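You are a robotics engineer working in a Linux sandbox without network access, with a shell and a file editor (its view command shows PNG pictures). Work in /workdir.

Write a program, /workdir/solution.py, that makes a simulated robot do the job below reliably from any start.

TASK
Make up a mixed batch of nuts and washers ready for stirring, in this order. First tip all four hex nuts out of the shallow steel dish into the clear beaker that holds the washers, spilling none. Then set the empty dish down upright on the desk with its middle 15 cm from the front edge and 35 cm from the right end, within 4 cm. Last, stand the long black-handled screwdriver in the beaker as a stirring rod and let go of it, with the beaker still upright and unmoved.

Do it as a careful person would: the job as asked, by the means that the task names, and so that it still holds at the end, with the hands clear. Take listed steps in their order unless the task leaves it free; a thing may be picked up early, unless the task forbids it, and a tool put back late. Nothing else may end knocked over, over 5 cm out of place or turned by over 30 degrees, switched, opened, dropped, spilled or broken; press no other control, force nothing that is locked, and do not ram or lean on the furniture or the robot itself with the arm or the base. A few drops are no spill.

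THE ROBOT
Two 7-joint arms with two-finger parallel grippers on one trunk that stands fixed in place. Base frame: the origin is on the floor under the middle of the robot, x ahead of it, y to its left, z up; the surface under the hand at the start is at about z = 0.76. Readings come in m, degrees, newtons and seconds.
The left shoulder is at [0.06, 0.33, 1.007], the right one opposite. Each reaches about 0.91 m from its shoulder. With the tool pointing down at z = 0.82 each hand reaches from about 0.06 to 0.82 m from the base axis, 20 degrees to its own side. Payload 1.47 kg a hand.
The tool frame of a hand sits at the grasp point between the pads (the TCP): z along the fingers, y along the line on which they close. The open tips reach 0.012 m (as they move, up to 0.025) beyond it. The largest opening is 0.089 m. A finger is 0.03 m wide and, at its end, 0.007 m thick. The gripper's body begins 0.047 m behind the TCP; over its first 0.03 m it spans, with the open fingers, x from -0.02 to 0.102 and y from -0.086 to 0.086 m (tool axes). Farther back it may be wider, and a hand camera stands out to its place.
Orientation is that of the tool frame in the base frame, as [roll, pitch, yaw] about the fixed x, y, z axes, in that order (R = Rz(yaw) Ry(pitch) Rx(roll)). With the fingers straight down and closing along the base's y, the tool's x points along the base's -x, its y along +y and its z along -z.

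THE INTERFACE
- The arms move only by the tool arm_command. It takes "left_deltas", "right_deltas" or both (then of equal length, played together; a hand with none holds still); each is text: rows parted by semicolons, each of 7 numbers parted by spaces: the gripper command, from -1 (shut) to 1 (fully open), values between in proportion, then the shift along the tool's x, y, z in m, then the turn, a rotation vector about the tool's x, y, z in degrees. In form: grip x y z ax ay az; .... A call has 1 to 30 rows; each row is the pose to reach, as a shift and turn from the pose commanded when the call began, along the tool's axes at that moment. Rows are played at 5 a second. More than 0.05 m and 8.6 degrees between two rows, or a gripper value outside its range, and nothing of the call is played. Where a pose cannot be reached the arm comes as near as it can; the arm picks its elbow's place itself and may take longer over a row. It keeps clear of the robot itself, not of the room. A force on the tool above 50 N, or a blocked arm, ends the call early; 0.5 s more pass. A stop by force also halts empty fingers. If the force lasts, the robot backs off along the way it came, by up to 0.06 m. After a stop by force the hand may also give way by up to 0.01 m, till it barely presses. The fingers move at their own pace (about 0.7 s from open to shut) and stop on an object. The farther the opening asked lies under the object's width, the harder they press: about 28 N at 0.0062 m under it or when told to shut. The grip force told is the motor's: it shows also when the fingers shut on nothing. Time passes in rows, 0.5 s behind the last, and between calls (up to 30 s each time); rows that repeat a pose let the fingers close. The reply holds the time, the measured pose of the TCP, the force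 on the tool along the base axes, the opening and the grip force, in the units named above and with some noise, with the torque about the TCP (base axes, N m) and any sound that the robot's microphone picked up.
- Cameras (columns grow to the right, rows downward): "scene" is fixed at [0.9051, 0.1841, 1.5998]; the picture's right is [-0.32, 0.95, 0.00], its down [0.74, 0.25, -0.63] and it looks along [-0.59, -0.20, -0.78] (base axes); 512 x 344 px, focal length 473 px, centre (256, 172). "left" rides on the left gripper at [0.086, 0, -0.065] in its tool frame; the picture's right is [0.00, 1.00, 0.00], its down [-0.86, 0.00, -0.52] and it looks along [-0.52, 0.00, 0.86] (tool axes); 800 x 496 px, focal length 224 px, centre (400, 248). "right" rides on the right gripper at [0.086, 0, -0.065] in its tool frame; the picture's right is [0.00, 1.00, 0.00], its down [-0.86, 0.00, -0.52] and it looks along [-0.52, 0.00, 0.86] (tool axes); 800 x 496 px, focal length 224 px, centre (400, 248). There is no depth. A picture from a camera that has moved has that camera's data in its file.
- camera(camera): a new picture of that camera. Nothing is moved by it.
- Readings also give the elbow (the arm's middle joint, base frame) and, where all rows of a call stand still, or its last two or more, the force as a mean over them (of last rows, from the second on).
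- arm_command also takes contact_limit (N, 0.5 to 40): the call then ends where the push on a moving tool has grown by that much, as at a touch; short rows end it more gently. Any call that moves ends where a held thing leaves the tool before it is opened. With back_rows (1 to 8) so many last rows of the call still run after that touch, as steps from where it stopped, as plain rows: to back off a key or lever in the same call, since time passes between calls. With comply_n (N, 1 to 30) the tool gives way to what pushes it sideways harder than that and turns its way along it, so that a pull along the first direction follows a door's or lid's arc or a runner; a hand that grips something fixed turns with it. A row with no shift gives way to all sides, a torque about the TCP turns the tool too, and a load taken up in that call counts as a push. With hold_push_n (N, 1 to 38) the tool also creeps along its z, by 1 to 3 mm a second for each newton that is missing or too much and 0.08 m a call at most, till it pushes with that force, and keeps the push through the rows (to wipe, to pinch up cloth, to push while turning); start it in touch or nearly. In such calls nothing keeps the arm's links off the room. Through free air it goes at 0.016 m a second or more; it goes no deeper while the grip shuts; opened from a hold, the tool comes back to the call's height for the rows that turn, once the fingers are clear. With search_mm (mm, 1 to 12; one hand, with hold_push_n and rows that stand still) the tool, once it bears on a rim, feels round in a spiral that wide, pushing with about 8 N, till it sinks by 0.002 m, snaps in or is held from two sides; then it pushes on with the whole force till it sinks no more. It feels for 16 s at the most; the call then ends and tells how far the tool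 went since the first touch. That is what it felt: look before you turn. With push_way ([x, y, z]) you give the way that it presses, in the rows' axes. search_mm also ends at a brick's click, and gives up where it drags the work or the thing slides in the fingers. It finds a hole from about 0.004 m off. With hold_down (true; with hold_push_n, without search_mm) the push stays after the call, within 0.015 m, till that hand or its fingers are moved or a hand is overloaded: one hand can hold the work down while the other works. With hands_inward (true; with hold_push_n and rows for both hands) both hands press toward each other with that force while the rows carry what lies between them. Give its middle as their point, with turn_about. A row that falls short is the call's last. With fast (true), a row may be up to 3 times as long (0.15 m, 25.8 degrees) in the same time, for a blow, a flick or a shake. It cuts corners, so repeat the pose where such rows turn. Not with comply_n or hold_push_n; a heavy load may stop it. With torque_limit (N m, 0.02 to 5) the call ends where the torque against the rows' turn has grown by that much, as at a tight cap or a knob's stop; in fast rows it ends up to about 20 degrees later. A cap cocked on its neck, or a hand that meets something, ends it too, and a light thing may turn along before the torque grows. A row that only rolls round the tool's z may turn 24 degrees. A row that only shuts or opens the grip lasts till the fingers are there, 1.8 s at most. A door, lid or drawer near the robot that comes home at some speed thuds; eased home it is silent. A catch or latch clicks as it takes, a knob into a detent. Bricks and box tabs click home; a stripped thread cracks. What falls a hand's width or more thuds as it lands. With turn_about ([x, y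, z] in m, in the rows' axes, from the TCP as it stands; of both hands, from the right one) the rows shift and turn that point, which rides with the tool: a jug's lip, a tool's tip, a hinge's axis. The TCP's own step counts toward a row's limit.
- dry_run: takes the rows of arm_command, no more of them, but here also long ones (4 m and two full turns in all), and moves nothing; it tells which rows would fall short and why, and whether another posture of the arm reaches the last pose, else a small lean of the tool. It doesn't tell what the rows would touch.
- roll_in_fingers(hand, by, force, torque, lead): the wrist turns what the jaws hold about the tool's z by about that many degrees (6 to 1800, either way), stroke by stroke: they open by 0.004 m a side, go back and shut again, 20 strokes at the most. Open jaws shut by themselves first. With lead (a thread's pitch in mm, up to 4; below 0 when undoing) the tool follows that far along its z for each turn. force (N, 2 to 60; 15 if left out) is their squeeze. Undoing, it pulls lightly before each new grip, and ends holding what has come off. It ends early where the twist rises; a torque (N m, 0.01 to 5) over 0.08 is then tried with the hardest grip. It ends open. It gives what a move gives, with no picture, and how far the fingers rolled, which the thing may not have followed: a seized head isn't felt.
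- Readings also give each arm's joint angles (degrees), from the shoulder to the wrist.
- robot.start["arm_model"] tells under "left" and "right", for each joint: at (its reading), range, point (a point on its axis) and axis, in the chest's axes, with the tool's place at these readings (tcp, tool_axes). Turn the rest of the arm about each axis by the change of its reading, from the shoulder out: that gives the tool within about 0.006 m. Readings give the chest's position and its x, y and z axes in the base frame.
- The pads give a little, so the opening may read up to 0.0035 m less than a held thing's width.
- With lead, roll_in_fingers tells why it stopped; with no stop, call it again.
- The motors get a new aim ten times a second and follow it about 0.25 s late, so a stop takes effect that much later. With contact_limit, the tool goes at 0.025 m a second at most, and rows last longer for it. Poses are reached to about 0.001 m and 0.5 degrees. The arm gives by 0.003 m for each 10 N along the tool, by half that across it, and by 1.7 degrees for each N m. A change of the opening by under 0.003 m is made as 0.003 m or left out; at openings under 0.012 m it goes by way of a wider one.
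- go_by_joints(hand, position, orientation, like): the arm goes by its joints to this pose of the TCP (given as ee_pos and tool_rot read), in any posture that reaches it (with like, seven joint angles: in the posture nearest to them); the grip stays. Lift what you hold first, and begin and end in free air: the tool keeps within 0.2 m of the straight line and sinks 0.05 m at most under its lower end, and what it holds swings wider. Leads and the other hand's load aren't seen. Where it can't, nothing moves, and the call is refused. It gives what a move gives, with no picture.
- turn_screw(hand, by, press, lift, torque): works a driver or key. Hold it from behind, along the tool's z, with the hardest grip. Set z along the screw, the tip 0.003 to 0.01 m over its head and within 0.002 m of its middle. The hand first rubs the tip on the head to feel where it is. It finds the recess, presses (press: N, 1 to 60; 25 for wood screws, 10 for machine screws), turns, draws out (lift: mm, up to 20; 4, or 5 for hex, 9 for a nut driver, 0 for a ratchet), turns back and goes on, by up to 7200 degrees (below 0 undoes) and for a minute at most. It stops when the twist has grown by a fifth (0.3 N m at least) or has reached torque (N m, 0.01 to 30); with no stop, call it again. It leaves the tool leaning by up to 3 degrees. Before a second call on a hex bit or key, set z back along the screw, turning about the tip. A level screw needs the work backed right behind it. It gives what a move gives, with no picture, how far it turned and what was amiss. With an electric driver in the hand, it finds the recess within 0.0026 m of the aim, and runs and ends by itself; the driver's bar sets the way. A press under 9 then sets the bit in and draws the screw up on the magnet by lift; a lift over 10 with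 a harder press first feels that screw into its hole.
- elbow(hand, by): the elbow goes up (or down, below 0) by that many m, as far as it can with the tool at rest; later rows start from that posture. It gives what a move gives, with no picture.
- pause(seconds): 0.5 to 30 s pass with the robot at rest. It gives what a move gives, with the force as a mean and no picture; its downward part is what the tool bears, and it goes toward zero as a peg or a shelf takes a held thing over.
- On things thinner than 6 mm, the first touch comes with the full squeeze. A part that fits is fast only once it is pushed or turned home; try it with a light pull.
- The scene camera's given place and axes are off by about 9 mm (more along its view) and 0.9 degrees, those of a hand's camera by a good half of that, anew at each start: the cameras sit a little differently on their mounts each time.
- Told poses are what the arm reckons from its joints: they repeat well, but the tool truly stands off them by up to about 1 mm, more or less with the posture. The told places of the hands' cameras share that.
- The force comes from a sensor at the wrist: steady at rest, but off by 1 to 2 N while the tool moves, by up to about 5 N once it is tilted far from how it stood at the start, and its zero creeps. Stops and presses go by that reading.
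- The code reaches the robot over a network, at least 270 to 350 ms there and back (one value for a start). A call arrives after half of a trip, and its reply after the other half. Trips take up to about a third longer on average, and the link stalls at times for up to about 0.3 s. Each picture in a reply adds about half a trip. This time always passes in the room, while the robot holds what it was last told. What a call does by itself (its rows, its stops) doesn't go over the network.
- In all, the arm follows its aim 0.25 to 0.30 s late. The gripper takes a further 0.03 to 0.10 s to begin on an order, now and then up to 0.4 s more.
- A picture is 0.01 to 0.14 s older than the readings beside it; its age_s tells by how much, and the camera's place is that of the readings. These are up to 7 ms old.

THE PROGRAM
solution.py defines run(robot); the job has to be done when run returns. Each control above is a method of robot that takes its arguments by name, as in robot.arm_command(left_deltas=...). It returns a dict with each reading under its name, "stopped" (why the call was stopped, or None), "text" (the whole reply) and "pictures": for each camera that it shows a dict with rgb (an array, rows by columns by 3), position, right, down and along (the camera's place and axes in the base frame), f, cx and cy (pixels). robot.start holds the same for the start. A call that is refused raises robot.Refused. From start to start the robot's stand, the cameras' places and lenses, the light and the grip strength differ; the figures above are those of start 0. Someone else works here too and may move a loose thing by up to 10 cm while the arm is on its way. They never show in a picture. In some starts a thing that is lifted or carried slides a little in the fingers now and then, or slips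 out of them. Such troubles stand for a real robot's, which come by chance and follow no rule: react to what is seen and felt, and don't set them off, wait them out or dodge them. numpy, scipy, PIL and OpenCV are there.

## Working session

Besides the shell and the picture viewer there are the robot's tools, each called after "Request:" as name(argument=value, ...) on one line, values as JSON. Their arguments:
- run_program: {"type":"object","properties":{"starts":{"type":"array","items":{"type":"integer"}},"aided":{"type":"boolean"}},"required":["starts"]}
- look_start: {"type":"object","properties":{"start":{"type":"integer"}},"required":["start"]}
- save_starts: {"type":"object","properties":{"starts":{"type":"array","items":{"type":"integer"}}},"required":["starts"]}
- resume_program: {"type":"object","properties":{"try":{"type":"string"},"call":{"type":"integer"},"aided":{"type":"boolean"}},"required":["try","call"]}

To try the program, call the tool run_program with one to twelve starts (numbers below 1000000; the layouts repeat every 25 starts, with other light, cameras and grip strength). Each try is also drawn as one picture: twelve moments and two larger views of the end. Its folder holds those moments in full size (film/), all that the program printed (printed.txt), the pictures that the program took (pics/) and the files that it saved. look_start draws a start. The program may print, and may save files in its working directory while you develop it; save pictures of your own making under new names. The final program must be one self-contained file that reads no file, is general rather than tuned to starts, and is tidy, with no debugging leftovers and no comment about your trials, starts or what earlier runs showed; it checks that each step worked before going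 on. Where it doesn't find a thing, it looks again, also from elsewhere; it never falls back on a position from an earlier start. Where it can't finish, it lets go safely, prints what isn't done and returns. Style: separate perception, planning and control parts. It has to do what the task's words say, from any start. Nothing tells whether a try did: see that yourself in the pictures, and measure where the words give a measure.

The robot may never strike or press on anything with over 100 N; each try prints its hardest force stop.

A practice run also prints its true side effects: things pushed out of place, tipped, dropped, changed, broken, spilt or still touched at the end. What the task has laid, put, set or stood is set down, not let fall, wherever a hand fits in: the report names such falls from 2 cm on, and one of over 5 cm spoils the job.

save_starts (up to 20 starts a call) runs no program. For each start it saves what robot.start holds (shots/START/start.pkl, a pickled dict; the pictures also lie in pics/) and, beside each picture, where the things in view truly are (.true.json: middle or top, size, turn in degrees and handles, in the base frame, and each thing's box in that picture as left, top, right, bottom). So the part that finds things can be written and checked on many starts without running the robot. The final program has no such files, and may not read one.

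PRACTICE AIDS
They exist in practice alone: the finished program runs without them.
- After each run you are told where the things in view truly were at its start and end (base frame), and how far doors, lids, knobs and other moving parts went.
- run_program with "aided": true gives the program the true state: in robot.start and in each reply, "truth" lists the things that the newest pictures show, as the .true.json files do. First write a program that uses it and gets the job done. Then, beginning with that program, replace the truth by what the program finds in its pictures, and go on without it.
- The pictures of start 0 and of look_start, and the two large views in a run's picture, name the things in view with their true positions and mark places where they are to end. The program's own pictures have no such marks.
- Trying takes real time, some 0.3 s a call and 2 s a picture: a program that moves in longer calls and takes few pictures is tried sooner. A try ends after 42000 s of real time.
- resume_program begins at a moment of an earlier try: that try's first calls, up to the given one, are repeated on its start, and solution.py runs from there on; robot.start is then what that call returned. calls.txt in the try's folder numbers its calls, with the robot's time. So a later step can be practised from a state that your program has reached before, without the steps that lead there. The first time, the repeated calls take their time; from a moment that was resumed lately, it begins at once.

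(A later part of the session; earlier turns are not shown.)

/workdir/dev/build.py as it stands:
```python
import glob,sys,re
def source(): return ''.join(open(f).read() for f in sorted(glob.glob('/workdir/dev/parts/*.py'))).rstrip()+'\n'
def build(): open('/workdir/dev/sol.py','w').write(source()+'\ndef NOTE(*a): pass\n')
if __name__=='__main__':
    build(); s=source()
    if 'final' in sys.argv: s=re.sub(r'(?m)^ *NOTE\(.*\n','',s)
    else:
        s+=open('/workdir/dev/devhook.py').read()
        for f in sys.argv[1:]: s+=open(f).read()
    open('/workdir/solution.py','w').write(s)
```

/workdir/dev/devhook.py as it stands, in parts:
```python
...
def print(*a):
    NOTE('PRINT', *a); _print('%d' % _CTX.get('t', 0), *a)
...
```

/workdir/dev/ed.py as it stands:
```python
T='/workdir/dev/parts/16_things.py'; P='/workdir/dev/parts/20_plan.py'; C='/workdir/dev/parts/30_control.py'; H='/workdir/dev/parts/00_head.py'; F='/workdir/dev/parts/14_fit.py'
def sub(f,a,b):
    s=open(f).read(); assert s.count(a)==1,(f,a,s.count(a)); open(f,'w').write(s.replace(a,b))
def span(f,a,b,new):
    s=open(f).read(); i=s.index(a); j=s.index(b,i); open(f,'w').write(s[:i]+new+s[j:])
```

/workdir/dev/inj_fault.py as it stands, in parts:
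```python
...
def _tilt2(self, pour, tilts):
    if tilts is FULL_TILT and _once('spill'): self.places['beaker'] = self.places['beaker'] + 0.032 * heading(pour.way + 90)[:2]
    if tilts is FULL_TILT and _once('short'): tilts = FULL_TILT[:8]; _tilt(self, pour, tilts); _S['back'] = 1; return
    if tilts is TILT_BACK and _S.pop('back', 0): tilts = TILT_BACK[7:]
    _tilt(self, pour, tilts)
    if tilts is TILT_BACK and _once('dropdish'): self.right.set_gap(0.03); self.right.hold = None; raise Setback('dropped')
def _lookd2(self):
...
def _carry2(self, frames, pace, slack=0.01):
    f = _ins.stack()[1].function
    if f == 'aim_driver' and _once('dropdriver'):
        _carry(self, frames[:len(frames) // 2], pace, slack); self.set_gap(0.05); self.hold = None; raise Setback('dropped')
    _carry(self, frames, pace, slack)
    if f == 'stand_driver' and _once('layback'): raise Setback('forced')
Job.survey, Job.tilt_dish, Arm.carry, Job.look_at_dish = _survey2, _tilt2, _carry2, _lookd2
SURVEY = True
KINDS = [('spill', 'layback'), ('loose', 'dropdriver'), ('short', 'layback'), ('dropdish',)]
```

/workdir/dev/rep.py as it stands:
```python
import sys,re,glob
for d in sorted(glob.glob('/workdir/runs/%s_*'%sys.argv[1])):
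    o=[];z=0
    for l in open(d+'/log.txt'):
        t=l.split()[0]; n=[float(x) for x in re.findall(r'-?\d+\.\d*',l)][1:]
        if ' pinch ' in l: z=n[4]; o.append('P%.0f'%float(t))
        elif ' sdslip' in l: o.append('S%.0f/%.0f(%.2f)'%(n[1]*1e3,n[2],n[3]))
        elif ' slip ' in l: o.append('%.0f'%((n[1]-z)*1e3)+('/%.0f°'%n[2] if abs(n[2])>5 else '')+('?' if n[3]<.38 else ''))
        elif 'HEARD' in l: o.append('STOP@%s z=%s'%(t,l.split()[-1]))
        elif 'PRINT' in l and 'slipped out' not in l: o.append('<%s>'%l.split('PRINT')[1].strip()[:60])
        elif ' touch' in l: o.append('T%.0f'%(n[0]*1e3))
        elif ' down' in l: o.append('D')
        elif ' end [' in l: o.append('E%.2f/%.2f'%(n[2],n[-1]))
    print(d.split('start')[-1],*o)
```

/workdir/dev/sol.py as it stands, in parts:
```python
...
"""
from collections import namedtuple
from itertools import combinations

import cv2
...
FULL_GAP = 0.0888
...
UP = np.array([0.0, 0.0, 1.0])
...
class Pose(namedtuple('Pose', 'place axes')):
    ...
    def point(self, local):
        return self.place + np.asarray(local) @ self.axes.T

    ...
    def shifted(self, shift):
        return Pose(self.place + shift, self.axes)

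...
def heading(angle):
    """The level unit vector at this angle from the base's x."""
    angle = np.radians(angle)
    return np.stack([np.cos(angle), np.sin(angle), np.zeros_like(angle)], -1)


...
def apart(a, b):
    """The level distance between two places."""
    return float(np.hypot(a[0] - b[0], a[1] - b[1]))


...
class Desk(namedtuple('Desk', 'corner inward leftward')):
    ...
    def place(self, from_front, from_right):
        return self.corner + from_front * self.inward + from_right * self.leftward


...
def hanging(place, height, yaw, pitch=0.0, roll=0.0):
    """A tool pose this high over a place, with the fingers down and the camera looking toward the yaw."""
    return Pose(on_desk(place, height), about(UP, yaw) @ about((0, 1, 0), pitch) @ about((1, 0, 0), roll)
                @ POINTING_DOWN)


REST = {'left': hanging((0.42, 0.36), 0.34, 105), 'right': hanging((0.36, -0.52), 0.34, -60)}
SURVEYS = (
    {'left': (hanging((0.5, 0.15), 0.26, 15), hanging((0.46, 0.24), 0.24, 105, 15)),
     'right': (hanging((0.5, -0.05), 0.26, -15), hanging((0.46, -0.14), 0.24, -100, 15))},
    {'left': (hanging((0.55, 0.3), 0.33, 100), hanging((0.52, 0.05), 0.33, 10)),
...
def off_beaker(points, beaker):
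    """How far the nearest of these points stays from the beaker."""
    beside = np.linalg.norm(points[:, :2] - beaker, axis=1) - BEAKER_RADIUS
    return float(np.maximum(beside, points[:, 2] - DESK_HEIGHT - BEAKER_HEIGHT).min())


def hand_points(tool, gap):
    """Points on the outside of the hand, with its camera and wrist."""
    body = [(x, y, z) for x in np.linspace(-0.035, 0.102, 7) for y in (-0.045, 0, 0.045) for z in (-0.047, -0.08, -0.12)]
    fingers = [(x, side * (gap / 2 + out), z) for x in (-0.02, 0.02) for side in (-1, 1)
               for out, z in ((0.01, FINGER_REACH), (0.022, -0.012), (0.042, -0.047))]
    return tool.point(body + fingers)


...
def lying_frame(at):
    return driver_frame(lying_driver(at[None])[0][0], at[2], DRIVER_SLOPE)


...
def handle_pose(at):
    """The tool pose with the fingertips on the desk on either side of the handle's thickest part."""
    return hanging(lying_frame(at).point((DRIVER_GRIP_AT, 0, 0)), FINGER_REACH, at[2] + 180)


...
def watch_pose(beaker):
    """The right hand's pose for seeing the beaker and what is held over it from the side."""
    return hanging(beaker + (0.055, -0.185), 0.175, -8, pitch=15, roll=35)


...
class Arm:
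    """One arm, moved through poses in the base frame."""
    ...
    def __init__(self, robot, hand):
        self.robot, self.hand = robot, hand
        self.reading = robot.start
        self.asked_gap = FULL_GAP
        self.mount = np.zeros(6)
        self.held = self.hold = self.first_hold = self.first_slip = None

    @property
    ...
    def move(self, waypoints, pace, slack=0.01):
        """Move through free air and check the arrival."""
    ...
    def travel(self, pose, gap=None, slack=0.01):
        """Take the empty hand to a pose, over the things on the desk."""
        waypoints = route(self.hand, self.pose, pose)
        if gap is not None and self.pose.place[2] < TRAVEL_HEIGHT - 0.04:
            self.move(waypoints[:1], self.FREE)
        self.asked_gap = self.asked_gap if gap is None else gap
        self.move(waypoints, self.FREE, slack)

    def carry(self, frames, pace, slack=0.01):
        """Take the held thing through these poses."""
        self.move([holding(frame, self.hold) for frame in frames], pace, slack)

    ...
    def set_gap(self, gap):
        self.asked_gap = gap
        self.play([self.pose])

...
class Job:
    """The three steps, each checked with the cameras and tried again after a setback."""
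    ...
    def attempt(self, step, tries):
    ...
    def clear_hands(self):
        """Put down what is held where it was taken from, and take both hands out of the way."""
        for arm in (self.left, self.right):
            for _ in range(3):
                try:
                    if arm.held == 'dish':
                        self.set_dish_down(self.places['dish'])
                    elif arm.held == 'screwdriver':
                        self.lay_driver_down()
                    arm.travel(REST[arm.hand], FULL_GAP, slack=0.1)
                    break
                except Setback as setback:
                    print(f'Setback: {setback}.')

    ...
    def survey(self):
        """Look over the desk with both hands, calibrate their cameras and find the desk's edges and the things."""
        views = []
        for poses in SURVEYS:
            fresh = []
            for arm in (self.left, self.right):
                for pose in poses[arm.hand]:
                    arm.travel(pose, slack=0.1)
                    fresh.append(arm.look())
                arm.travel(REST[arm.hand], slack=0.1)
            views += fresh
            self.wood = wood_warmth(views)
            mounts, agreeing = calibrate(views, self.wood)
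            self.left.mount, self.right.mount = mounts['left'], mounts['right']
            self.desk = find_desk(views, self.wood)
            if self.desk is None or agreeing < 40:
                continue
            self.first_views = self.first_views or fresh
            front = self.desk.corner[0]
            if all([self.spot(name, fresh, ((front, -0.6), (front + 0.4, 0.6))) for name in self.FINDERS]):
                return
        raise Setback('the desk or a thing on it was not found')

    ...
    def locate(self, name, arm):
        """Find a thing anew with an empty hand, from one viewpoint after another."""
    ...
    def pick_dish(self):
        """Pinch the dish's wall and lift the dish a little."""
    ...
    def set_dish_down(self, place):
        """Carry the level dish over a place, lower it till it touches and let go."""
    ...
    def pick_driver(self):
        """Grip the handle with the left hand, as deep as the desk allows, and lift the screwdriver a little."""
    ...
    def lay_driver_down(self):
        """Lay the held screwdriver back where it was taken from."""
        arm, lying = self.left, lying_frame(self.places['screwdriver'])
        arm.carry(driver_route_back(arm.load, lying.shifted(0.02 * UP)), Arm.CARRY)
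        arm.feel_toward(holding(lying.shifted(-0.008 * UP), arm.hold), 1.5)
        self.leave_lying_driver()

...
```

Request:
run_program(starts=[311])

```text
start 311: the program ran to its end; ended at 214 s after 109 calls; force stops 0; side effects: none; picture: runs/016_start311/film.png
truly, at the start (base frame, m): fuse dish middle [0.59, -0.13, 0.77], turned -90.0 degrees; lab beaker middle [0.57, 0.032, 0.807], turned -90.0 degrees; nut middle [0.577, -0.117, 0.768], turned -90.0 degrees; nut middle [0.577, -0.143, 0.768], turned -90.0 degrees; nut middle [0.603, -0.117, 0.768], turned -90.0 degrees; nut middle [0.603, -0.143, 0.768], turned -90.0 degrees; desk front top [0.5, 0.25, 0.76], turned -90.0 degrees; flat screwdriver middle [0.522, 0.17, 0.769], turned -71.0 degrees
truly, at the end (base frame, m): fuse dish middle [0.52, -0.195, 0.77], turned -91.0 degrees; lab beaker middle [0.57, 0.032, 0.807], turned -90.0 degrees; nut middle [0.562, 0.051, 0.768], turned -156.0 degrees; nut middle [0.589, 0.041, 0.77], turned 74.0 degrees; nut middle [0.573, 0.031, 0.77], turned -6.0 degrees; nut middle [0.576, 0.05, 0.772], turned -99.0 degrees; desk front top [0.5, 0.25, 0.76], turned -90.0 degrees; flat screwdriver middle [0.588, 0.036, 0.852], turned -62.0 degrees; tester switch middle [0.742, 0.319, 0.814], turned to -10.0 degrees (shut -10.0, open 10.0); fuse holder cap middle [0.742, 0.278, 0.821], turned -90.0 degrees; test probe middle [0.664, 0.512, 0.768], turned 108.0 degrees
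truly, parts that move: tester switch turns from -10 (shut) to 10 (open) degrees: -10 at the start, -10 to -10 on the way, -10 at the end; fuel gauge needle turns from 0 (shut) to 100 (open) degrees: -0 at the start, -0 to -0 on the way, -0 at the end; soldering iron power key slides from 0 (shut) to 1 (open) mm: -0 at the start, -0 to -0 on the way, -0 at the end; monitor power key slides from 0 (shut) to 1 (open) mm: -0 at the start, -0 to -0 on the way, -0 at the end
52 Setback: the dish has slid in the fingers.
```

```bash
cd /workdir/runs && grep ' l ' 016_start311/q.txt | awk '{k=$3; if (k!=p) {if (l!="") print l}; l=$0; p=k} END{print l}' | tr -s ' ' | cut -c1-130 | head -70
```

```text
 9.6 l travel/survey [ 30 -26 -26 117 -11 87 -68] [0.42 0.36 1.1 ] e[-0. 0.39 1.29]
 28.9 l travel/locate [ 47 36 -14 64 8 80 -86] [ 0.56 -0.07 0.98] e[0.22 0.18 1.21]
 33.1 l travel/pick_dish [ 72 29 -25 99 -6 41 -35] [ 0.5 -0.13 0.89] e[0.14 0.16 1.24]
 45.9 l pick_dish/tip_nuts [ 65 41 -21 94 -4 34 -36] [ 0.53 -0.13 0.81] e[0.17 0.13 1.2 ]
 48.8 l carry/tip_nuts [ 66 32 -22 90 -6 46 -38] [ 0.53 -0.13 0.91] e[0.16 0.16 1.23]
 52.6 l carry/aim_dish [ 74 29 -32 94 -7 57 -6] [ 0.51 -0.06 0.92] e[0.14 0.16 1.24]
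 58.2 l carry/set_dish_down [ 66 40 -21 93 -7 36 -34] [ 0.53 -0.13 0.82] e[0.17 0.13 1.2 ]
 64.0 l set_dish_down/clear_hands [ 65 41 -20 95 -6 32 -34] [ 0.53 -0.13 0.8 ] e[0.18 0.13 1.19]
 65.3 l release/leave_dish [ 65 41 -20 95 -6 32 -34] [ 0.53 -0.13 0.8 ] e[0.18 0.13 1.19]
 69.1 l leave_dish/set_dish_down [ 70 27 -21 99 -10 42 -32] [ 0.49 -0.13 0.9 ] e[0.14 0.17 1.25]
 73.2 l travel/clear_hands [ 52 -33 -41 116 -20 90 -60] [0.42 0.36 1.1 ] e[0.01 0.45 1.28]
 81.1 l travel/locate [ 61 40 -37 64 24 82 -92] [ 0.56 -0.07 0.98] e[0.2 0.15 1.2 ]
 84.9 l travel/pick_dish [ 93 37 -50 99 16 42 -48] [ 0.49 -0.13 0.89] e[0.09 0.12 1.22]
 97.7 l pick_dish/tip_nuts [ 83 48 -42 94 22 36 -52] [ 0.53 -0.14 0.81] e[0.13 0.09 1.18]
100.7 l carry/tip_nuts [ 86 40 -48 90 17 47 -51] [ 0.53 -0.14 0.91] e[0.11 0.12 1.21]
104.5 l carry/aim_dish [ 93 42 -60 93 17 60 -22] [ 0.52 -0.06 0.91] e[0.1 0.11 1.21]
126.4 l carry/tilt_dish [ 91 41 -58 92 15 61 -20] [ 0.52 -0.06 0.92] e[0.1 0.11 1.21]
131.7 l carry/set_dish_down [ 89 46 -40 94 20 35 -44] [ 0.47 -0.19 0.82] e[0.1 0.09 1.18]
138.3 l set_dish_down/place_dish [ 88 48 -39 94 20 33 -44] [ 0.47 -0.19 0.8 ] e[0.1 0.09 1.17]
139.7 l release/leave_dish [ 88 48 -39 94 20 33 -44] [ 0.47 -0.19 0.8 ] e[0.1 0.09 1.17]
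143.4 l leave_dish/set_dish_down [ 98 35 -47 98 13 42 -40] [ 0.43 -0.19 0.9 ] e[0.07 0.13 1.23]
148.4 l travel/stand_driver [ 78 -50 -50 114 -37 101 -42] [0.42 0.36 1.1 ] e[0.06 0.54 1.22]
160.7 l travel/locate [ 84 18 -74 107 18 69 20] [0.54 0.17 0.98] e[0.12 0.23 1.28]
163.6 l travel/pick_driver [ 67 29 -62 102 28 66 12] [0.58 0.19 0.92] e[0.17 0.2 1.25]
177.5 l pick_driver/stand_driver [ 62 39 -54 109 39 53 7] [0.58 0.19 0.81] e[0.2 0.17 1.22]
184.5 l carry/aim_driver [111 64 -89 119 29 14 41] [0.61 0.04 1.04] e[0.02 0.07 1.14]
188.3 l carry/stand_driver [111 66 -80 124 33 9 45] [0.6 0.04 0.95] e[0.01 0.06 1.12]
193.3 l stand_driver/attempt [110 69 -77 124 34 6 47] [0.6 0.04 0.92] e[0.02 0.05 1.1 ]
195.0 l carry/stand_driver [107 65 -76 122 33 7 45] [0.61 0.04 0.92] e[0.03 0.05 1.12]
196.3 l release/stand_driver [107 65 -76 122 33 8 44] [0.61 0.04 0.92] e[0.03 0.06 1.12]
204.9 l stand_driver/attempt [126 63 -96 125 28 24 42] [0.54 0.02 1.04] e[-0.05 0.09 1.15]
209.6 l travel/clear_hands [ 137 27 -152 118 13 86 -92] [0.42 0.36 1.1 ] e[0.01 0.25 1.29]
```

```bash
cd /workdir/dev && cat > /tmp/e.py <<'E'
import sys; sys.path.insert(0,'/workdir/dev')
from ed import *
sub(C,'''        self.mount = np.zeros(6)
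''','''        self.mount = np.zeros(6)
        self.rest_joints = None
''')
sub(C,'''    def carry(self, frames, pace, slack=0.01):''','''    def rest(self):
        """Take the empty hand out of the way, and undo the drift of the arm's posture toward its joints' ends."""
        self.travel(REST[self.hand], FULL_GAP, slack=0.1)
        joints = np.array(self.reading[self.hand + '_joint angles'], float)
        if self.rest_joints is None:
            self.rest_joints = joints
        if abs(joints - self.rest_joints).max() > 12:
            with suppress(self.robot.Refused):
                self.reading = self.robot.go_by_joints(
                    hand=self.hand, position=list(self.reading[self.hand + '_ee_pos']),
                    orientation=list(self.reading[self.hand + '_tool_rot']), like=self.rest_joints.tolist())

    def carry(self, frames, pace, slack=0.01):''')
sub(H,"from collections import namedtuple\n","from collections import namedtuple\nfrom contextlib import suppress\n")
sub(C,'''                    arm.travel(REST[arm.hand], FULL_GAP, slack=0.1)
                    break''','''                    arm.rest()
                    break''')
sub(C,'''                arm.travel(REST[arm.hand], slack=0.1)
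''','''                arm.rest()
''')
sub(C,'''        arm.travel(REST[arm.hand], FULL_GAP, slack=0.1)
        self.look_for''','''        arm.rest()
        self.look_for''')
sub(C,'''            for arm in (self.left, self.right):
                for pose in poses''','''            for arm in (self.right, self.left):
                for pose in poses''')
sub(P,"""    {'left': (hanging((0.5, 0.15), 0.26, 15), hanging((0.46, 0.24), 0.24, 105, 15)),
""","""    {'left': (hanging((0.5, 0.15), 0.26, 15), hanging((0.55, -0.08), 0.22, 45), hanging((0.56, 0.06), 0.22, 70),
              hanging((0.46, 0.24), 0.24, 105, 15)),
""")
E
python3 /tmp/e.py && python3 build.py && cat > qq.sh <<'E'
grep " ${2:-l} " /workdir/runs/$1/q.txt | awk '{k=$3; if (k!=p) {if (l!="") print l}; l=$0; p=k} END{print l}' | tr -s ' ' | cut -c1-130
E
```

```text
(no output)
```

Request:
run_program(starts=[311,206])

```text
start 311: the program ran to its end; ended at 289 s after 148 calls; force stops 0; side effects: none; picture: runs/017_start311/film.png
truly, at the start (base frame, m): fuse dish middle [0.59, -0.13, 0.77], turned -90.0 degrees; lab beaker middle [0.57, 0.032, 0.807], turned -90.0 degrees; nut middle [0.577, -0.117, 0.768], turned -90.0 degrees; nut middle [0.577, -0.143, 0.768], turned -90.0 degrees; nut middle [0.603, -0.117, 0.768], turned -90.0 degrees; nut middle [0.603, -0.143, 0.768], turned -90.0 degrees; desk front top [0.5, 0.25, 0.76], turned -90.0 degrees; flat screwdriver middle [0.522, 0.17, 0.769], turned -71.0 degrees
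truly, at the end (base frame, m): fuse dish middle [0.52, -0.196, 0.77], turned -90.0 degrees; lab beaker middle [0.57, 0.032, 0.807], turned -90.0 degrees; nut middle [0.567, 0.047, 0.773], turned 7.0 degrees; nut middle [0.575, 0.03, 0.77], turned 163.0 degrees; nut middle [0.586, 0.015, 0.771], turned 36.0 degrees; nut middle [0.584, 0.051, 0.772], turned 147.0 degrees; desk front top [0.5, 0.25, 0.76], turned -90.0 degrees; flat screwdriver middle [0.588, 0.034, 0.851], turned -60.0 degrees; tester switch middle [0.742, 0.319, 0.814], turned to -10.0 degrees (shut -10.0, open 10.0); fuse holder cap middle [0.742, 0.278, 0.821], turned -90.0 degrees; test probe middle [0.664, 0.512, 0.768], turned 108.0 degrees
truly, parts that move: tester switch turns from -10 (shut) to 10 (open) degrees: -10 at the start, -10 to -10 on the way, -10 at the end; soldering iron power key slides from 0 (shut) to 1 (open) mm: -0 at the start, -0 to -0 on the way, -0 at the end; fuel gauge needle turns from 0 (shut) to 100 (open) degrees: -0 at the start, -0 to -0 on the way, -0 at the end; monitor power key slides from 0 (shut) to 1 (open) mm: -0 at the start, -0 to -0 on the way, -0 at the end
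63 Setback: the dish has slid in the fingers.
117 Setback: the dish has slid in the fingers.

start 206: the program ran to its end; ended at 206 s after 105 calls; force stops 0; side effects: none; picture: runs/017_start206/film.png
truly, at the start (base frame, m): fuse dish middle [0.59, -0.08, 0.77], turned -90.0 degrees; lab beaker middle [0.57, 0.082, 0.807], turned -90.0 degrees; nut middle [0.577, -0.067, 0.768], turned -90.0 degrees; nut middle [0.577, -0.093, 0.768], turned -90.0 degrees; nut middle [0.603, -0.067, 0.768], turned -90.0 degrees; nut middle [0.603, -0.093, 0.768], turned -90.0 degrees; desk front top [0.5, 0.3, 0.76], turned -90.0 degrees; flat screwdriver middle [0.522, 0.22, 0.769], turned -71.0 degrees
truly, at the end (base frame, m): fuse dish middle [0.52, -0.155, 0.77], turned -98.0 degrees; lab beaker middle [0.57, 0.082, 0.807], turned -90.0 degrees; nut middle [0.593, 0.09, 0.772], turned -66.0 degrees; nut middle [0.587, 0.071, 0.773], turned 119.0 degrees; nut middle [0.575, 0.105, 0.772], turned -8.0 degrees; nut middle [0.566, 0.088, 0.77], turned -11.0 degrees; desk front top [0.5, 0.3, 0.76], turned -90.0 degrees; flat screwdriver middle [0.588, 0.084, 0.85], turned -61.0 degrees; fuse holder cap middle [0.742, 0.328, 0.821], turned -90.0 degrees; tester switch middle [0.742, 0.369, 0.814], turned to -10.0 degrees (shut -10.0, open 10.0)
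truly, parts that move: tester switch turns from -10 (shut) to 10 (open) degrees: -10 at the start, -10 to -10 on the way, -10 at the end; soldering iron power key slides from 0 (shut) to 1 (open) mm: -0 at the start, -0 to -0 on the way, -0 at the end; fuel gauge needle turns from 0 (shut) to 100 (open) degrees: -0 at the start, -0 to -0 on the way, -0 at the end; monitor power key slides from 0 (shut) to 1 (open) mm: -0 at the start, -0 to -0 on the way, -0 at the end
51 Setback: the dish slipped out of the fingers.
```

```bash
cd /workdir/dev && python3 rep.py 017; sh qq.sh 017_start206 | grep -E 'rest|driver|pick_dish ' ; sh qq.sh 017_start206 r; grep -h -E 'spot|pinch' ../runs/017_start311/log.txt | head -10; grep go_by ../runs/017_start206/calls.txt
```

```text
206 P49 STOP@51.2 z=0.8126] P82 3 2 2 2 5 6 D S0/2(0.62) S1/1(0.64) S2/1(0.42) T9 E0.52/0.56
311 P53 3 5 7 <Setback: the dish has slid in the fingers.> 6 D P108 3 2 11 <Setback: the dish has slid in the fingers.> 17 D P163 3 3 3 5 15/-6° 14/-6° D S1/-0(0.59) S-0/1(0.53) S0/1(0.39) T3 E0.59/0.54
 25.3 l travel/rest [ 56 -34 -43 116 -23 91 -57] [0.42 0.36 1.1 ] e[0.02 0.46 1.27]
 38.2 l travel/pick_dish [100 43 -62 101 26 47 -47] [ 0.5 -0.09 0.89] e[0.07 0.11 1.21]
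 56.8 l travel/rest [ 136 27 -151 117 13 87 -92] [0.42 0.36 1.1 ] e[0.01 0.25 1.29]
 71.6 l travel/pick_dish [ 96 40 -58 100 22 46 -45] [ 0.51 -0.1 0.89] e[0.08 0.12 1.21]
133.7 l travel/rest [ 137 26 -151 116 12 87 -92] [0.42 0.36 1.1 ] e[0.01 0.25 1.29]
152.2 l travel/pick_driver [ 45 17 -39 107 12 60 17] [0.58 0.24 0.92] e[0.17 0.26 1.27]
165.8 l pick_driver/stand_driver [ 40 28 -33 113 20 45 13] [0.58 0.24 0.81] e[0.21 0.24 1.25]
172.8 l carry/aim_driver [ 74 7 -40 118 -82 44 113] [0.61 0.09 1.04] e[0.11 0.27 1.29]
176.5 l carry/stand_driver [ 76 15 -41 122 -87 40 127] [0.6 0.09 0.95] e[0.12 0.23 1.28]
181.0 l stand_driver/attempt [ 75 19 -41 122 -89 39 132] [0.6 0.09 0.93] e[0.13 0.21 1.27]
182.9 l carry/stand_driver [ 72 19 -40 121 -84 35 126] [0.6 0.09 0.93] e[0.13 0.22 1.27]
184.2 l release/stand_driver [ 72 19 -40 121 -84 35 126] [0.6 0.09 0.93] e[0.13 0.22 1.27]
192.6 l stand_driver/attempt [ 79 -3 -34 124 -76 55 110] [0.54 0.07 1.05] e[0.09 0.31 1.3 ]
198.0 l travel/rest [ 85 -56 -50 113 -41 106 -37] [0.42 0.36 1.1 ] e[0.08 0.56 1.2 ]
 6.8 r travel/survey [ 36 -12 -15 127 11 58 -64] [ 0.46 -0.14 1. ] e[ 0.06 -0.35 1.3 ]
 61.6 r travel/rest [ 28 -36 -42 117 -23 92 -129] [ 0.36 -0.52 1.1 ] e[-0.05 -0.43 1.27]
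141.6 r travel/locate [ 47 36 -18 65 11 80 -109] [0.58 0.05 0.98] e[ 0.22 -0.18 1.21]
144.9 r travel/watch_beaker [ 10 30 -1 88 41 71 -175] [ 0.62 -0.11 0.94] e[ 0.25 -0.3 1.24]
203.7 r travel/rest [ -10 -25 -17 118 -7 86 -145] [ 0.36 -0.52 1.1 ] e[-0.02 -0.33 1.29]
 27.3 spot dish [ 0.5887 -0.1288] 0.59
 27.3 spot beaker [0.5696 0.0293] 0.60
 27.3 spot screwdriver [ 0.5676  0.1839 17.25  ] 0.65
 34.3 spot beaker [0.5704 0.0295] 0.71
 37.2 spot dish [ 0.5891 -0.1308] 0.57
 37.2 spot beaker [0.5703 0.0281] 0.61
 42.2 spot dish [ 0.5879 -0.1317] 0.64
 44.7 spot dish [ 0.5881 -0.1316] 0.67
 53.4 pinch 0.0000 -0.0022 0.0055 [-0.001   0.0036 -2.    ] 0.73
 90.6 spot beaker [0.5701 0.0293] 0.70
32 60.1 s go_by_joints
70 136.9 s go_by_joints
103 199.8 s go_by_joints
105 205.6 s go_by_joints
```

```bash
cd /workdir/dev && cat > /tmp/e.py <<'E'
import sys; sys.path.insert(0,'/workdir/dev')
from ed import *
sub(C,'''        self.rest_joints = None
''','')
span(C,"        joints = np.array(self.reading[self.hand + '_joint angles'], float)","    def carry(self",'''        place, turn, joints = (list(self.reading[self.hand + key]) for key in ('_ee_pos', '_tool_rot', '_joint angles'))
        if abs(np.subtract(joints, REST_JOINTS[self.hand])).max() > 12:
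            with suppress(self.robot.Refused):
                self.reading = self.robot.go_by_joints(hand=self.hand, position=place, orientation=turn,
                                                       like=REST_JOINTS[self.hand])

''')
sub(P,"SURVEYS = (\n","REST_JOINTS = {'left': [25, -25, -22, 117, -9, 87, -70], 'right': [28, -36, -42, 117, -23, 92, -129]}\nSURVEYS = (\n")
E
python3 /tmp/e.py && python3 build.py && cat > inj_move.py <<'E'


# ---- injection: the robot itself shifts things, then the job goes on with stale places ----
WHICH = None
_jobrun = Job.run
def _shift_things(job):
    seed = int(abs(job.robot.start['left_ee_pos'][0] * 1e4 + job.robot.start['right_ee_pos'][2] * 1e6 + job.robot.start['pictures']['left']['rgb'].sum() % 1000))
    rng = np.random.default_rng(seed)
    which = WHICH or rng.choice(['dish', 'dish', 'beaker', 'beaker', 'screwdriver'])
    old = {k: v.copy() for k, v in job.places.items()}
    front = job.desk.corner[0]; goal = job.desk.place(.15, .35)
    def spine(at): return lying_frame(at).point(np.outer(np.linspace(0, .194, 12), (1, 0, 0)))
    while True:
        p = {k: v.copy() for k, v in old.items()}
        p[which][:2] += rng.uniform(.06, .1) * heading(rng.uniform(0, 360))[:2]
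        if which == 'screwdriver': p[which][2] += rng.uniform(-35, 35)
        s = spine(p['screwdriver'])
        if (front + .07 < p[which][0] < front + .29 - (.05 if which != 'dish' else 0) and s[:, 0].min() > front + .01 and apart(p['dish'], p['beaker']) > .11 and apart(goal, p['beaker']) > .13
                and off_beaker(s, p['beaker']) > .03 and off_beaker(hand_points(handle_pose(p['screwdriver']), .05), p['beaker']) > 0.0): break
    print('shift', which, (p[which] - old[which]).round(3))
    if which == 'dish':
        job.locate('dish', job.left); job.pick_dish(); job.set_dish_down(p['dish'])
    elif which == 'screwdriver':
        job.right.travel(watch_pose(job.places['beaker']), slack=0.1); job.locate('screwdriver', job.left)
        job.pick_driver(); job.left.carry([lying_frame(p[which]).shifted(.025 * UP)], Arm.CARRY); job.places[which] = p[which]; job.lay_driver_down()
    else:
        a = job.left; job.locate('beaker', a); b = job.places['beaker']
        a.travel(hanging(b, .13, 90), FULL_GAP); a.move([hanging(b, .08, 90)], Arm.GENTLE); a.set_gap(0.066); a.set_gap(0.064)
        a.move([hanging(b, .088, 90), hanging(p['beaker'], .088, 90), hanging(p['beaker'], .0795, 90)], Arm.GENTLE); a.set_gap(FULL_GAP)
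        a.move([hanging(p['beaker'], .15, 90)], Arm.GENTLE)
    job.clear_hands()
    job.places = old
    return which, old[which]
def _jobrun2(self):
    self.attempt(self.survey, 2)
    which, stale = self.attempt(lambda: _shift_things(self), 3)
    state = dict(live=True)
    spot = self.spot
    def spot2(name, views, corners=None):
        if state['live'] and name == which and _ins.stack()[1].function in ('locate', 'tip_nuts'):
            if which != 'beaker' or _ins.stack()[1].function == 'tip_nuts': state['live'] = False
            return True
        return spot(name, views, corners)
    self.spot = spot2
    for step in (self.tip_nuts, self.place_dish, self.stand_driver):
        self.attempt(step, 7); self.not_done.pop(0)
Job.run = _jobrun2
E
python3 build.py inj_move.py
```

```text
(no output)
```

Request:
run_program(starts=[41,42,43,44,45,46,47,48], aided=true)

```text
start 41: the program ran to its end; ended at 212 s after 106 calls; force stops 0; side effects: beaker was pushed out of place; picture: runs/018_start41/film.png
truly, at the start (base frame, m): fuse dish middle [0.59, -0.08, 0.77], turned -90.0 degrees; lab beaker middle [0.57, 0.082, 0.807], turned -90.0 degrees; nut middle [0.577, -0.067, 0.768], turned -90.0 degrees; nut middle [0.577, -0.093, 0.768], turned -90.0 degrees; nut middle [0.603, -0.067, 0.768], turned -90.0 degrees; nut middle [0.603, -0.093, 0.768], turned -90.0 degrees; desk front top [0.5, 0.3, 0.76], turned -90.0 degrees; flat screwdriver middle [0.522, 0.22, 0.769], turned -71.0 degrees
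truly, at the end (base frame, m): fuse dish middle [0.515, -0.151, 0.77], turned -103.0 degrees; lab beaker middle [0.498, 0.132, 0.807], turned -90.0 degrees; nut middle [0.478, 0.126, 0.77], turned -30.0 degrees; nut middle [0.505, 0.109, 0.77], turned 137.0 degrees; nut middle [0.519, 0.144, 0.772], turned 121.0 degrees; nut middle [0.496, 0.151, 0.77], turned 178.0 degrees; desk front top [0.5, 0.3, 0.76], turned -90.0 degrees; flat screwdriver middle [0.517, 0.141, 0.854], turned -60.0 degrees; washer middle [0.49, 0.137, 0.765], turned -81.0 degrees; washer middle [0.516, 0.125, 0.765], turned -86.0 degrees; washer middle [0.493, 0.112, 0.765], turned -89.0 degrees; fuse holder cap middle [0.742, 0.328, 0.821], turned -90.0 degrees; tester switch middle [0.742, 0.369, 0.814], turned to -10.0 degrees (shut -10.0, open 10.0)
truly, parts that move: tester switch turns from -10 (shut) to 10 (open) degrees: -10 at the start, -10 to -10 on the way, -10 at the end; soldering iron power key slides from 0 (shut) to 1 (open) mm: -0 at the start, -0 to -0 on the way, -0 at the end; fuel gauge needle turns from 0 (shut) to 100 (open) degrees: -0 at the start, -0 to -0 on the way, -0 at the end; monitor power key slides from 0 (shut) to 1 (open) mm: -0 at the start, -0 to -0 on the way, -0 at the end
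24 shift beaker [-0.071  0.051]

start 42: the program ran to its end; ended at 231 s after 122 calls; force stops 0; side effects: none; picture: runs/018_start42/film.png
truly, at the start (base frame, m): fuse dish middle [0.59, -0.13, 0.77], turned -90.0 degrees; lab beaker middle [0.57, 0.032, 0.807], turned -90.0 degrees; nut middle [0.577, -0.117, 0.768], turned -90.0 degrees; nut middle [0.577, -0.143, 0.768], turned -90.0 degrees; nut middle [0.603, -0.117, 0.768], turned -90.0 degrees; nut middle [0.603, -0.143, 0.768], turned -90.0 degrees; desk front top [0.5, 0.25, 0.76], turned -90.0 degrees; flat screwdriver middle [0.522, 0.17, 0.769], turned -71.0 degrees
truly, at the end (base frame, m): fuse dish middle [0.517, -0.203, 0.77], turned -89.0 degrees; lab beaker middle [0.571, 0.032, 0.807], turned -91.0 degrees; nut middle [0.57, 0.052, 0.768], turned 111.0 degrees; nut middle [0.578, 0.014, 0.771], turned -28.0 degrees; nut middle [0.579, 0.034, 0.771], turned 106.0 degrees; nut middle [0.555, 0.035, 0.771], turned 143.0 degrees; desk front top [0.5, 0.25, 0.76], turned -90.0 degrees; flat screwdriver middle [0.588, 0.035, 0.85], turned -60.0 degrees; tester switch middle [0.742, 0.319, 0.814], turned to -10.0 degrees (shut -10.0, open 10.0); fuse holder cap middle [0.742, 0.278, 0.821], turned -90.0 degrees; test probe middle [0.664, 0.512, 0.768], turned 108.0 degrees
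truly, parts that move: tester switch turns from -10 (shut) to 10 (open) degrees: -10 at the start, -10 to -10 on the way, -10 at the end; soldering iron power key slides from 0 (shut) to 1 (open) mm: -0 at the start, -0 to -0 on the way, -0 at the end; monitor power key slides from 0 (shut) to 1 (open) mm: -0 at the start, -0 to -0 on the way, -0 at the end; fuel gauge needle turns from 0 (shut) to 100 (open) degrees: -0 at the start, -0 to -0 on the way, -0 at the end
26 shift dish [-0.04  -0.067]
82 Setback: the dish has moved.

start 43: the program ran to its end; ended at 247 s after 123 calls; force stops 0; side effects: none; picture: runs/018_start43/film.png
truly, at the start (base frame, m): fuse dish middle [0.59, -0.08, 0.77], turned -90.0 degrees; lab beaker middle [0.57, 0.082, 0.807], turned -90.0 degrees; nut middle [0.577, -0.067, 0.768], turned -90.0 degrees; nut middle [0.577, -0.093, 0.768], turned -90.0 degrees; nut middle [0.603, -0.067, 0.768], turned -90.0 degrees; nut middle [0.603, -0.093, 0.768], turned -90.0 degrees; desk front top [0.5, 0.3, 0.76], turned -90.0 degrees; flat screwdriver middle [0.522, 0.22, 0.769], turned -71.0 degrees
truly, at the end (base frame, m): fuse dish middle [0.516, -0.152, 0.77], turned -102.0 degrees; lab beaker middle [0.57, 0.082, 0.807], turned -90.0 degrees; nut middle [0.548, 0.078, 0.77], turned 104.0 degrees; nut middle [0.568, 0.081, 0.771], turned -12.0 degrees; nut middle [0.583, 0.098, 0.772], turned -78.0 degrees; nut middle [0.577, 0.065, 0.771], turned -134.0 degrees; desk front top [0.5, 0.3, 0.76], turned -90.0 degrees; flat screwdriver middle [0.589, 0.089, 0.855], turned -61.0 degrees; fuse holder cap middle [0.742, 0.328, 0.821], turned -90.0 degrees; tester switch middle [0.742, 0.369, 0.814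], turned to -10.0 degrees (shut -10.0, open 10.0)
truly, parts that move: tester switch turns from -10 (shut) to 10 (open) degrees: -10 at the start, -10 to -10 on the way, -10 at the end; soldering iron power key slides from 0 (shut) to 1 (open) mm: -0 at the start, -0 to -0 on the way, -0 at the end
25 shift screwdriver [ 0.035  0.069 19.964]
164 Setback: the screwdriver has moved.

start 44: the program ran to its end; ended at 237 s after 122 calls; force stops 0; side effects: none; picture: runs/018_start44/film.png
truly, at the start (base frame, m): fuse dish middle [0.59, -0.13, 0.77], turned -90.0 degrees; lab beaker middle [0.57, 0.032, 0.807], turned -90.0 degrees; nut middle [0.577, -0.117, 0.768], turned -90.0 degrees; nut middle [0.577, -0.143, 0.768], turned -90.0 degrees; nut middle [0.603, -0.117, 0.768], turned -90.0 degrees; nut middle [0.603, -0.143, 0.768], turned -90.0 degrees; desk front top [0.5, 0.25, 0.76], turned -90.0 degrees; flat screwdriver middle [0.522, 0.17, 0.769], turned -71.0 degrees
truly, at the end (base frame, m): fuse dish middle [0.52, -0.201, 0.77], turned -89.0 degrees; lab beaker middle [0.57, 0.032, 0.807], turned -90.0 degrees; nut middle [0.577, 0.048, 0.769], turned 166.0 degrees; nut middle [0.547, 0.035, 0.775], turned -109.0 degrees; nut middle [0.58, 0.053, 0.781], turned 172.0 degrees; nut middle [0.58, 0.011, 0.769], turned -36.0 degrees; desk front top [0.5, 0.25, 0.76], turned -90.0 degrees; flat screwdriver middle [0.588, 0.032, 0.85], turned -62.0 degrees; tester switch middle [0.742, 0.319, 0.814], turned to -10.0 degrees (shut -10.0, open 10.0); fuse holder cap middle [0.742, 0.278, 0.821], turned -90.0 degrees; test probe middle [0.664, 0.512, 0.768], turned 108.0 degrees
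truly, parts that move: tester switch turns from -10 (shut) to 10 (open) degrees: -10 at the start, -10 to -10 on the way, -10 at the end; soldering iron power key slides from 0 (shut) to 1 (open) mm: -0 at the start, -0 to -0 on the way, -0 at the end; monitor power key slides from 0 (shut) to 1 (open) mm: -0 at the start, -0 to -0 on the way, -0 at the end; fuel gauge needle turns from 0 (shut) to 100 (open) degrees: -0 at the start, -0 to -0 on the way, -0 at the end
27 shift dish [-0.072 -0.002]
83 Setback: the dish has moved.

start 45: the program ran to its end; ended at 239 s after 120 calls; force stops 0; side effects: none; picture: runs/018_start45/film.png
truly, at the start (base frame, m): fuse dish middle [0.59, -0.08, 0.77], turned -90.0 degrees; lab beaker middle [0.57, 0.082, 0.807], turned -90.0 degrees; nut middle [0.577, -0.067, 0.768], turned -90.0 degrees; nut middle [0.577, -0.093, 0.768], turned -90.0 degrees; nut middle [0.603, -0.067, 0.768], turned -90.0 degrees; nut middle [0.603, -0.093, 0.768], turned -90.0 degrees; desk front top [0.5, 0.3, 0.76], turned -90.0 degrees; flat screwdriver middle [0.522, 0.22, 0.769], turned -71.0 degrees
truly, at the end (base frame, m): fuse dish middle [0.518, -0.152, 0.77], turned -102.0 degrees; lab beaker middle [0.57, 0.082, 0.807], turned -90.0 degrees; nut middle [0.574, 0.093, 0.768], turned 40.0 degrees; nut middle [0.557, 0.085, 0.771], turned -140.0 degrees; nut middle [0.565, 0.1, 0.774], turned 77.0 degrees; nut middle [0.579, 0.06, 0.769], turned 14.0 degrees; desk front top [0.5, 0.3, 0.76], turned -90.0 degrees; flat screwdriver middle [0.587, 0.087, 0.851], turned -59.0 degrees; fuse holder cap middle [0.742, 0.328, 0.821], turned -90.0 degrees; tester switch middle [0.742, 0.369, 0.814],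 turned to -10.0 degrees (shut -10.0, open 10.0)
truly, parts that move: tester switch turns from -10 (shut) to 10 (open) degrees: -10 at the start, -10 to -10 on the way, -10 at the end; soldering iron power key slides from 0 (shut) to 1 (open) mm: -0 at the start, -0 to -0 on the way, -0 at the end; fuel gauge needle turns from 0 (shut) to 100 (open) degrees: -0 at the start, -0 to -0 on the way, -0 at the end; monitor power key slides from 0 (shut) to 1 (open) mm: -0 at the start, -0 to -0 on the way, -0 at the end
26 shift dish [-0.072 -0.045]
83 Setback: the dish has moved.

start 46: the program ran to its end; ended at 232 s after 122 calls; force stops 0; side effects: none; picture: runs/018_start46/film.png
truly, at the start (base frame, m): fuse dish middle [0.59, -0.13, 0.77], turned -90.0 degrees; lab beaker middle [0.57, 0.032, 0.807], turned -90.0 degrees; nut middle [0.577, -0.117, 0.768], turned -90.0 degrees; nut middle [0.577, -0.143, 0.768], turned -90.0 degrees; nut middle [0.603, -0.117, 0.768], turned -90.0 degrees; nut middle [0.603, -0.143, 0.768], turned -90.0 degrees; desk front top [0.5, 0.25, 0.76], turned -90.0 degrees; flat screwdriver middle [0.522, 0.17, 0.769], turned -71.0 degrees
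truly, at the end (base frame, m): fuse dish middle [0.518, -0.204, 0.77], turned -90.0 degrees; lab beaker middle [0.57, 0.032, 0.807], turned -90.0 degrees; nut middle [0.585, 0.043, 0.77], turned 173.0 degrees; nut middle [0.559, 0.014, 0.771], turned -16.0 degrees; nut middle [0.589, 0.02, 0.771], turned 14.0 degrees; nut middle [0.57, 0.052, 0.77], turned 150.0 degrees; desk front top [0.5, 0.25, 0.76], turned -90.0 degrees; flat screwdriver middle [0.587, 0.036, 0.851], turned -62.0 degrees; tester switch middle [0.742, 0.319, 0.814], turned to -10.0 degrees (shut -10.0, open 10.0); fuse holder cap middle [0.742, 0.278, 0.821], turned -90.0 degrees; test probe middle [0.664, 0.512, 0.768], turned 108.0 degrees
truly, parts that move: tester switch turns from -10 (shut) to 10 (open) degrees: -10 at the start, -10 to -10 on the way, -10 at the end; soldering iron power key slides from 0 (shut) to 1 (open) mm: -0 at the start, -0 to -0 on the way, -0 at the end; monitor power key slides from 0 (shut) to 1 (open) mm: -0 at the start, -0 to -0 on the way, -0 at the end; fuel gauge needle turns from 0 (shut) to 100 (open) degrees: -0 at the start, -0 to -0 on the way, -0 at the end
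26 shift dish [ 0.025 -0.062]
81 Setback: the dish has moved.

start 47: the program ran to its end; ended at 267 s after 137 calls; force stops 0; side effects: none; picture: runs/018_start47/film.png
truly, at the start (base frame, m): fuse dish middle [0.59, -0.13, 0.77], turned -90.0 degrees; lab beaker middle [0.57, 0.032, 0.807], turned -90.0 degrees; nut middle [0.577, -0.117, 0.768], turned -90.0 degrees; nut middle [0.577, -0.143, 0.768], turned -90.0 degrees; nut middle [0.603, -0.117, 0.768], turned -90.0 degrees; nut middle [0.603, -0.143, 0.768], turned -90.0 degrees; desk front top [0.5, 0.25, 0.76], turned -90.0 degrees; flat screwdriver middle [0.522, 0.17, 0.769], turned -71.0 degrees
truly, at the end (base frame, m): fuse dish middle [0.516, -0.203, 0.77], turned -89.0 degrees; lab beaker middle [0.57, 0.032, 0.807], turned -90.0 degrees; nut middle [0.563, 0.05, 0.772], turned 4.0 degrees; nut middle [0.579, 0.049, 0.768], turned 80.0 degrees; nut middle [0.592, 0.033, 0.775], turned 129.0 degrees; nut middle [0.586, 0.021, 0.771], turned 61.0 degrees; desk front top [0.5, 0.25, 0.76], turned -90.0 degrees; flat screwdriver middle [0.588, 0.036, 0.852], turned -62.0 degrees; tester switch middle [0.742, 0.319, 0.814], turned to -10.0 degrees (shut -10.0, open 10.0); fuse holder cap middle [0.742, 0.278, 0.821], turned -90.0 degrees; test probe middle [0.664, 0.512, 0.768], turned 108.0 degrees
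truly, parts that move: tester switch turns from -10 (shut) to 10 (open) degrees: -10 at the start, -10 to -10 on the way, -10 at the end; soldering iron power key slides from 0 (shut) to 1 (open) mm: -0 at the start, -0 to -0 on the way, -0 at the end; monitor power key slides from 0 (shut) to 1 (open) mm: -0 at the start, -0 to -0 on the way, -0 at the end; fuel gauge needle turns from 0 (shut) to 100 (open) degrees: -0 at the start, -0 to -0 on the way, -0 at the end
26 shift dish [ 0.015 -0.067]
50 Setback: the dish slipped out of the fingers.
58 shift dish [ 0.015 -0.067]
111 Setback: the dish has moved.

start 48: the program ran to its end; ended at 255 s after 124 calls; force stops 0; side effects: none; picture: runs/018_start48/film.png
truly, at the start (base frame, m): fuse dish middle [0.59, -0.13, 0.77], turned -90.0 degrees; lab beaker middle [0.57, 0.032, 0.807], turned -90.0 degrees; nut middle [0.577, -0.117, 0.768], turned -90.0 degrees; nut middle [0.577, -0.143, 0.768], turned -90.0 degrees; nut middle [0.603, -0.117, 0.768], turned -90.0 degrees; nut middle [0.603, -0.143, 0.768], turned -90.0 degrees; desk front top [0.5, 0.25, 0.76], turned -90.0 degrees; flat screwdriver middle [0.522, 0.17, 0.769], turned -71.0 degrees
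truly, at the end (base frame, m): fuse dish middle [0.517, -0.204, 0.77], turned -90.0 degrees; lab beaker middle [0.57, 0.032, 0.807], turned -90.0 degrees; nut middle [0.55, 0.041, 0.775], turned 50.0 degrees; nut middle [0.588, 0.039, 0.768], turned 88.0 degrees; nut middle [0.575, 0.043, 0.772], turned 29.0 degrees; nut middle [0.584, 0.018, 0.773], turned 116.0 degrees; desk front top [0.5, 0.25, 0.76], turned -90.0 degrees; flat screwdriver middle [0.588, 0.033, 0.851], turned -62.0 degrees; tester switch middle [0.742, 0.319, 0.814], turned to -10.0 degrees (shut -10.0, open 10.0); fuse holder cap middle [0.742, 0.278, 0.821], turned -90.0 degrees; test probe middle [0.664, 0.512, 0.768], turned 108.0 degrees
truly, parts that move: tester switch turns from -10 (shut) to 10 (open) degrees: -10 at the start, -10 to -10 on the way, -10 at the end; soldering iron power key slides from 0 (shut) to 1 (open) mm: -0 at the start, -0 to -0 on the way, -0 at the end; fuel gauge needle turns from 0 (shut) to 100 (open) degrees: -0 at the start, -0 to -0 on the way, -0 at the end
27 shift screwdriver [-0.07   0.057 29.781]
170 Setback: the screwdriver has moved.
```

```bash
cd /workdir/dev && python3 rep.py 018 | cut -c1-200; grep -c DRY ../runs/018_*/log.txt | sed 's/.*start//; s/.log.txt//' | tr '\n' ' '; sed -i "s/self.right.set_gap(0.03); self.right.hold = None/self.left.release(0.03)/; s/self.set_gap(0.05); self.hold = None/self.release(0.05)/; s/^KINDS = .*/KINDS = [('short', 'layback'), ('loose', 'dropdriver'), ('short', 'layback'), ('loose', 'layback')]/; s/^SURVEY = True/SURVEY = False/" inj_fault.py; sed "s/^WHICH = None/WHICH = 'beaker'/" inj_move.py > inj_move_b.py; python3 build.py inj_fault.py inj_move_b.py
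```

```text
41 <shift beaker [-0.071  0.051]> P75 2 1 3 3 3 2 3 3 3 D S-2/1(0.46) S-1/0(0.53) S-2/1(0.38) T8 E0.53/0.52
42 <shift dish [-0.04  -0.067]> P48 2 3 D <Setback: the dish has moved.> P110 2 2 5/-6° 6 8/-10° 9/-11° D S-0/1(0.58) S-1/1(0.47) S-1/1(0.28) T15 E0.53/0.56
43 <shift screwdriver [ 0.035  0.069 19.964]> S-2/1(0.61) P95 2 2 2 4 3 2 D <Setback: the screwdriver has moved.> S-3/1(0.41) S-1/1(0.54) S-2/1(0.35) T8 E0.54/0.49
44 <shift dish [-0.072 -0.002]> P50 2 3 D <Setback: the dish has moved.> P112 2 2 2 1 2 4 D S1/2(0.60) S-1/2(0.58) S1/0(0.37) T3 E0.53/0.54
45 <shift dish [-0.072 -0.045]> P48 2 3 D <Setback: the dish has moved.> P113 2 1 2 4 1 4 D S1/1(0.62) S0/1(0.56) S2/-0(0.38) T6 E0.54/0.53
46 <shift dish [ 0.025 -0.062]> P48 1 2 D <Setback: the dish has moved.> P110 1 2 1 2 10 10 D S-2/1(0.64) S2/5(0.48) S2/6(0.34) T6 E0.53/0.56
47 <shift dish [ 0.015 -0.067]> P47 STOP@50.0 z=0.8124] <shift dish [ 0.015 -0.067]> P77 2 2 D <Setback: the dish has moved.> P141 3 1 2 2 10/-7° 15/-10° D S-0/0(0.62) S1/-2(0.57) S-0/-1(0.34) T6 E0.5
48 <shift screwdriver [-0.07   0.057 29.781]> S0/0(0.62) P98 2 2 2 2 4 3 D <Setback: the screwdriver has moved.> S-1/3(0.51) S0/1(0.53) S1/-0(0.38) T7 E0.58/0.59
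41:0 42:0 43:0 44:0 45:0 46:0 47:0 48:0 
```

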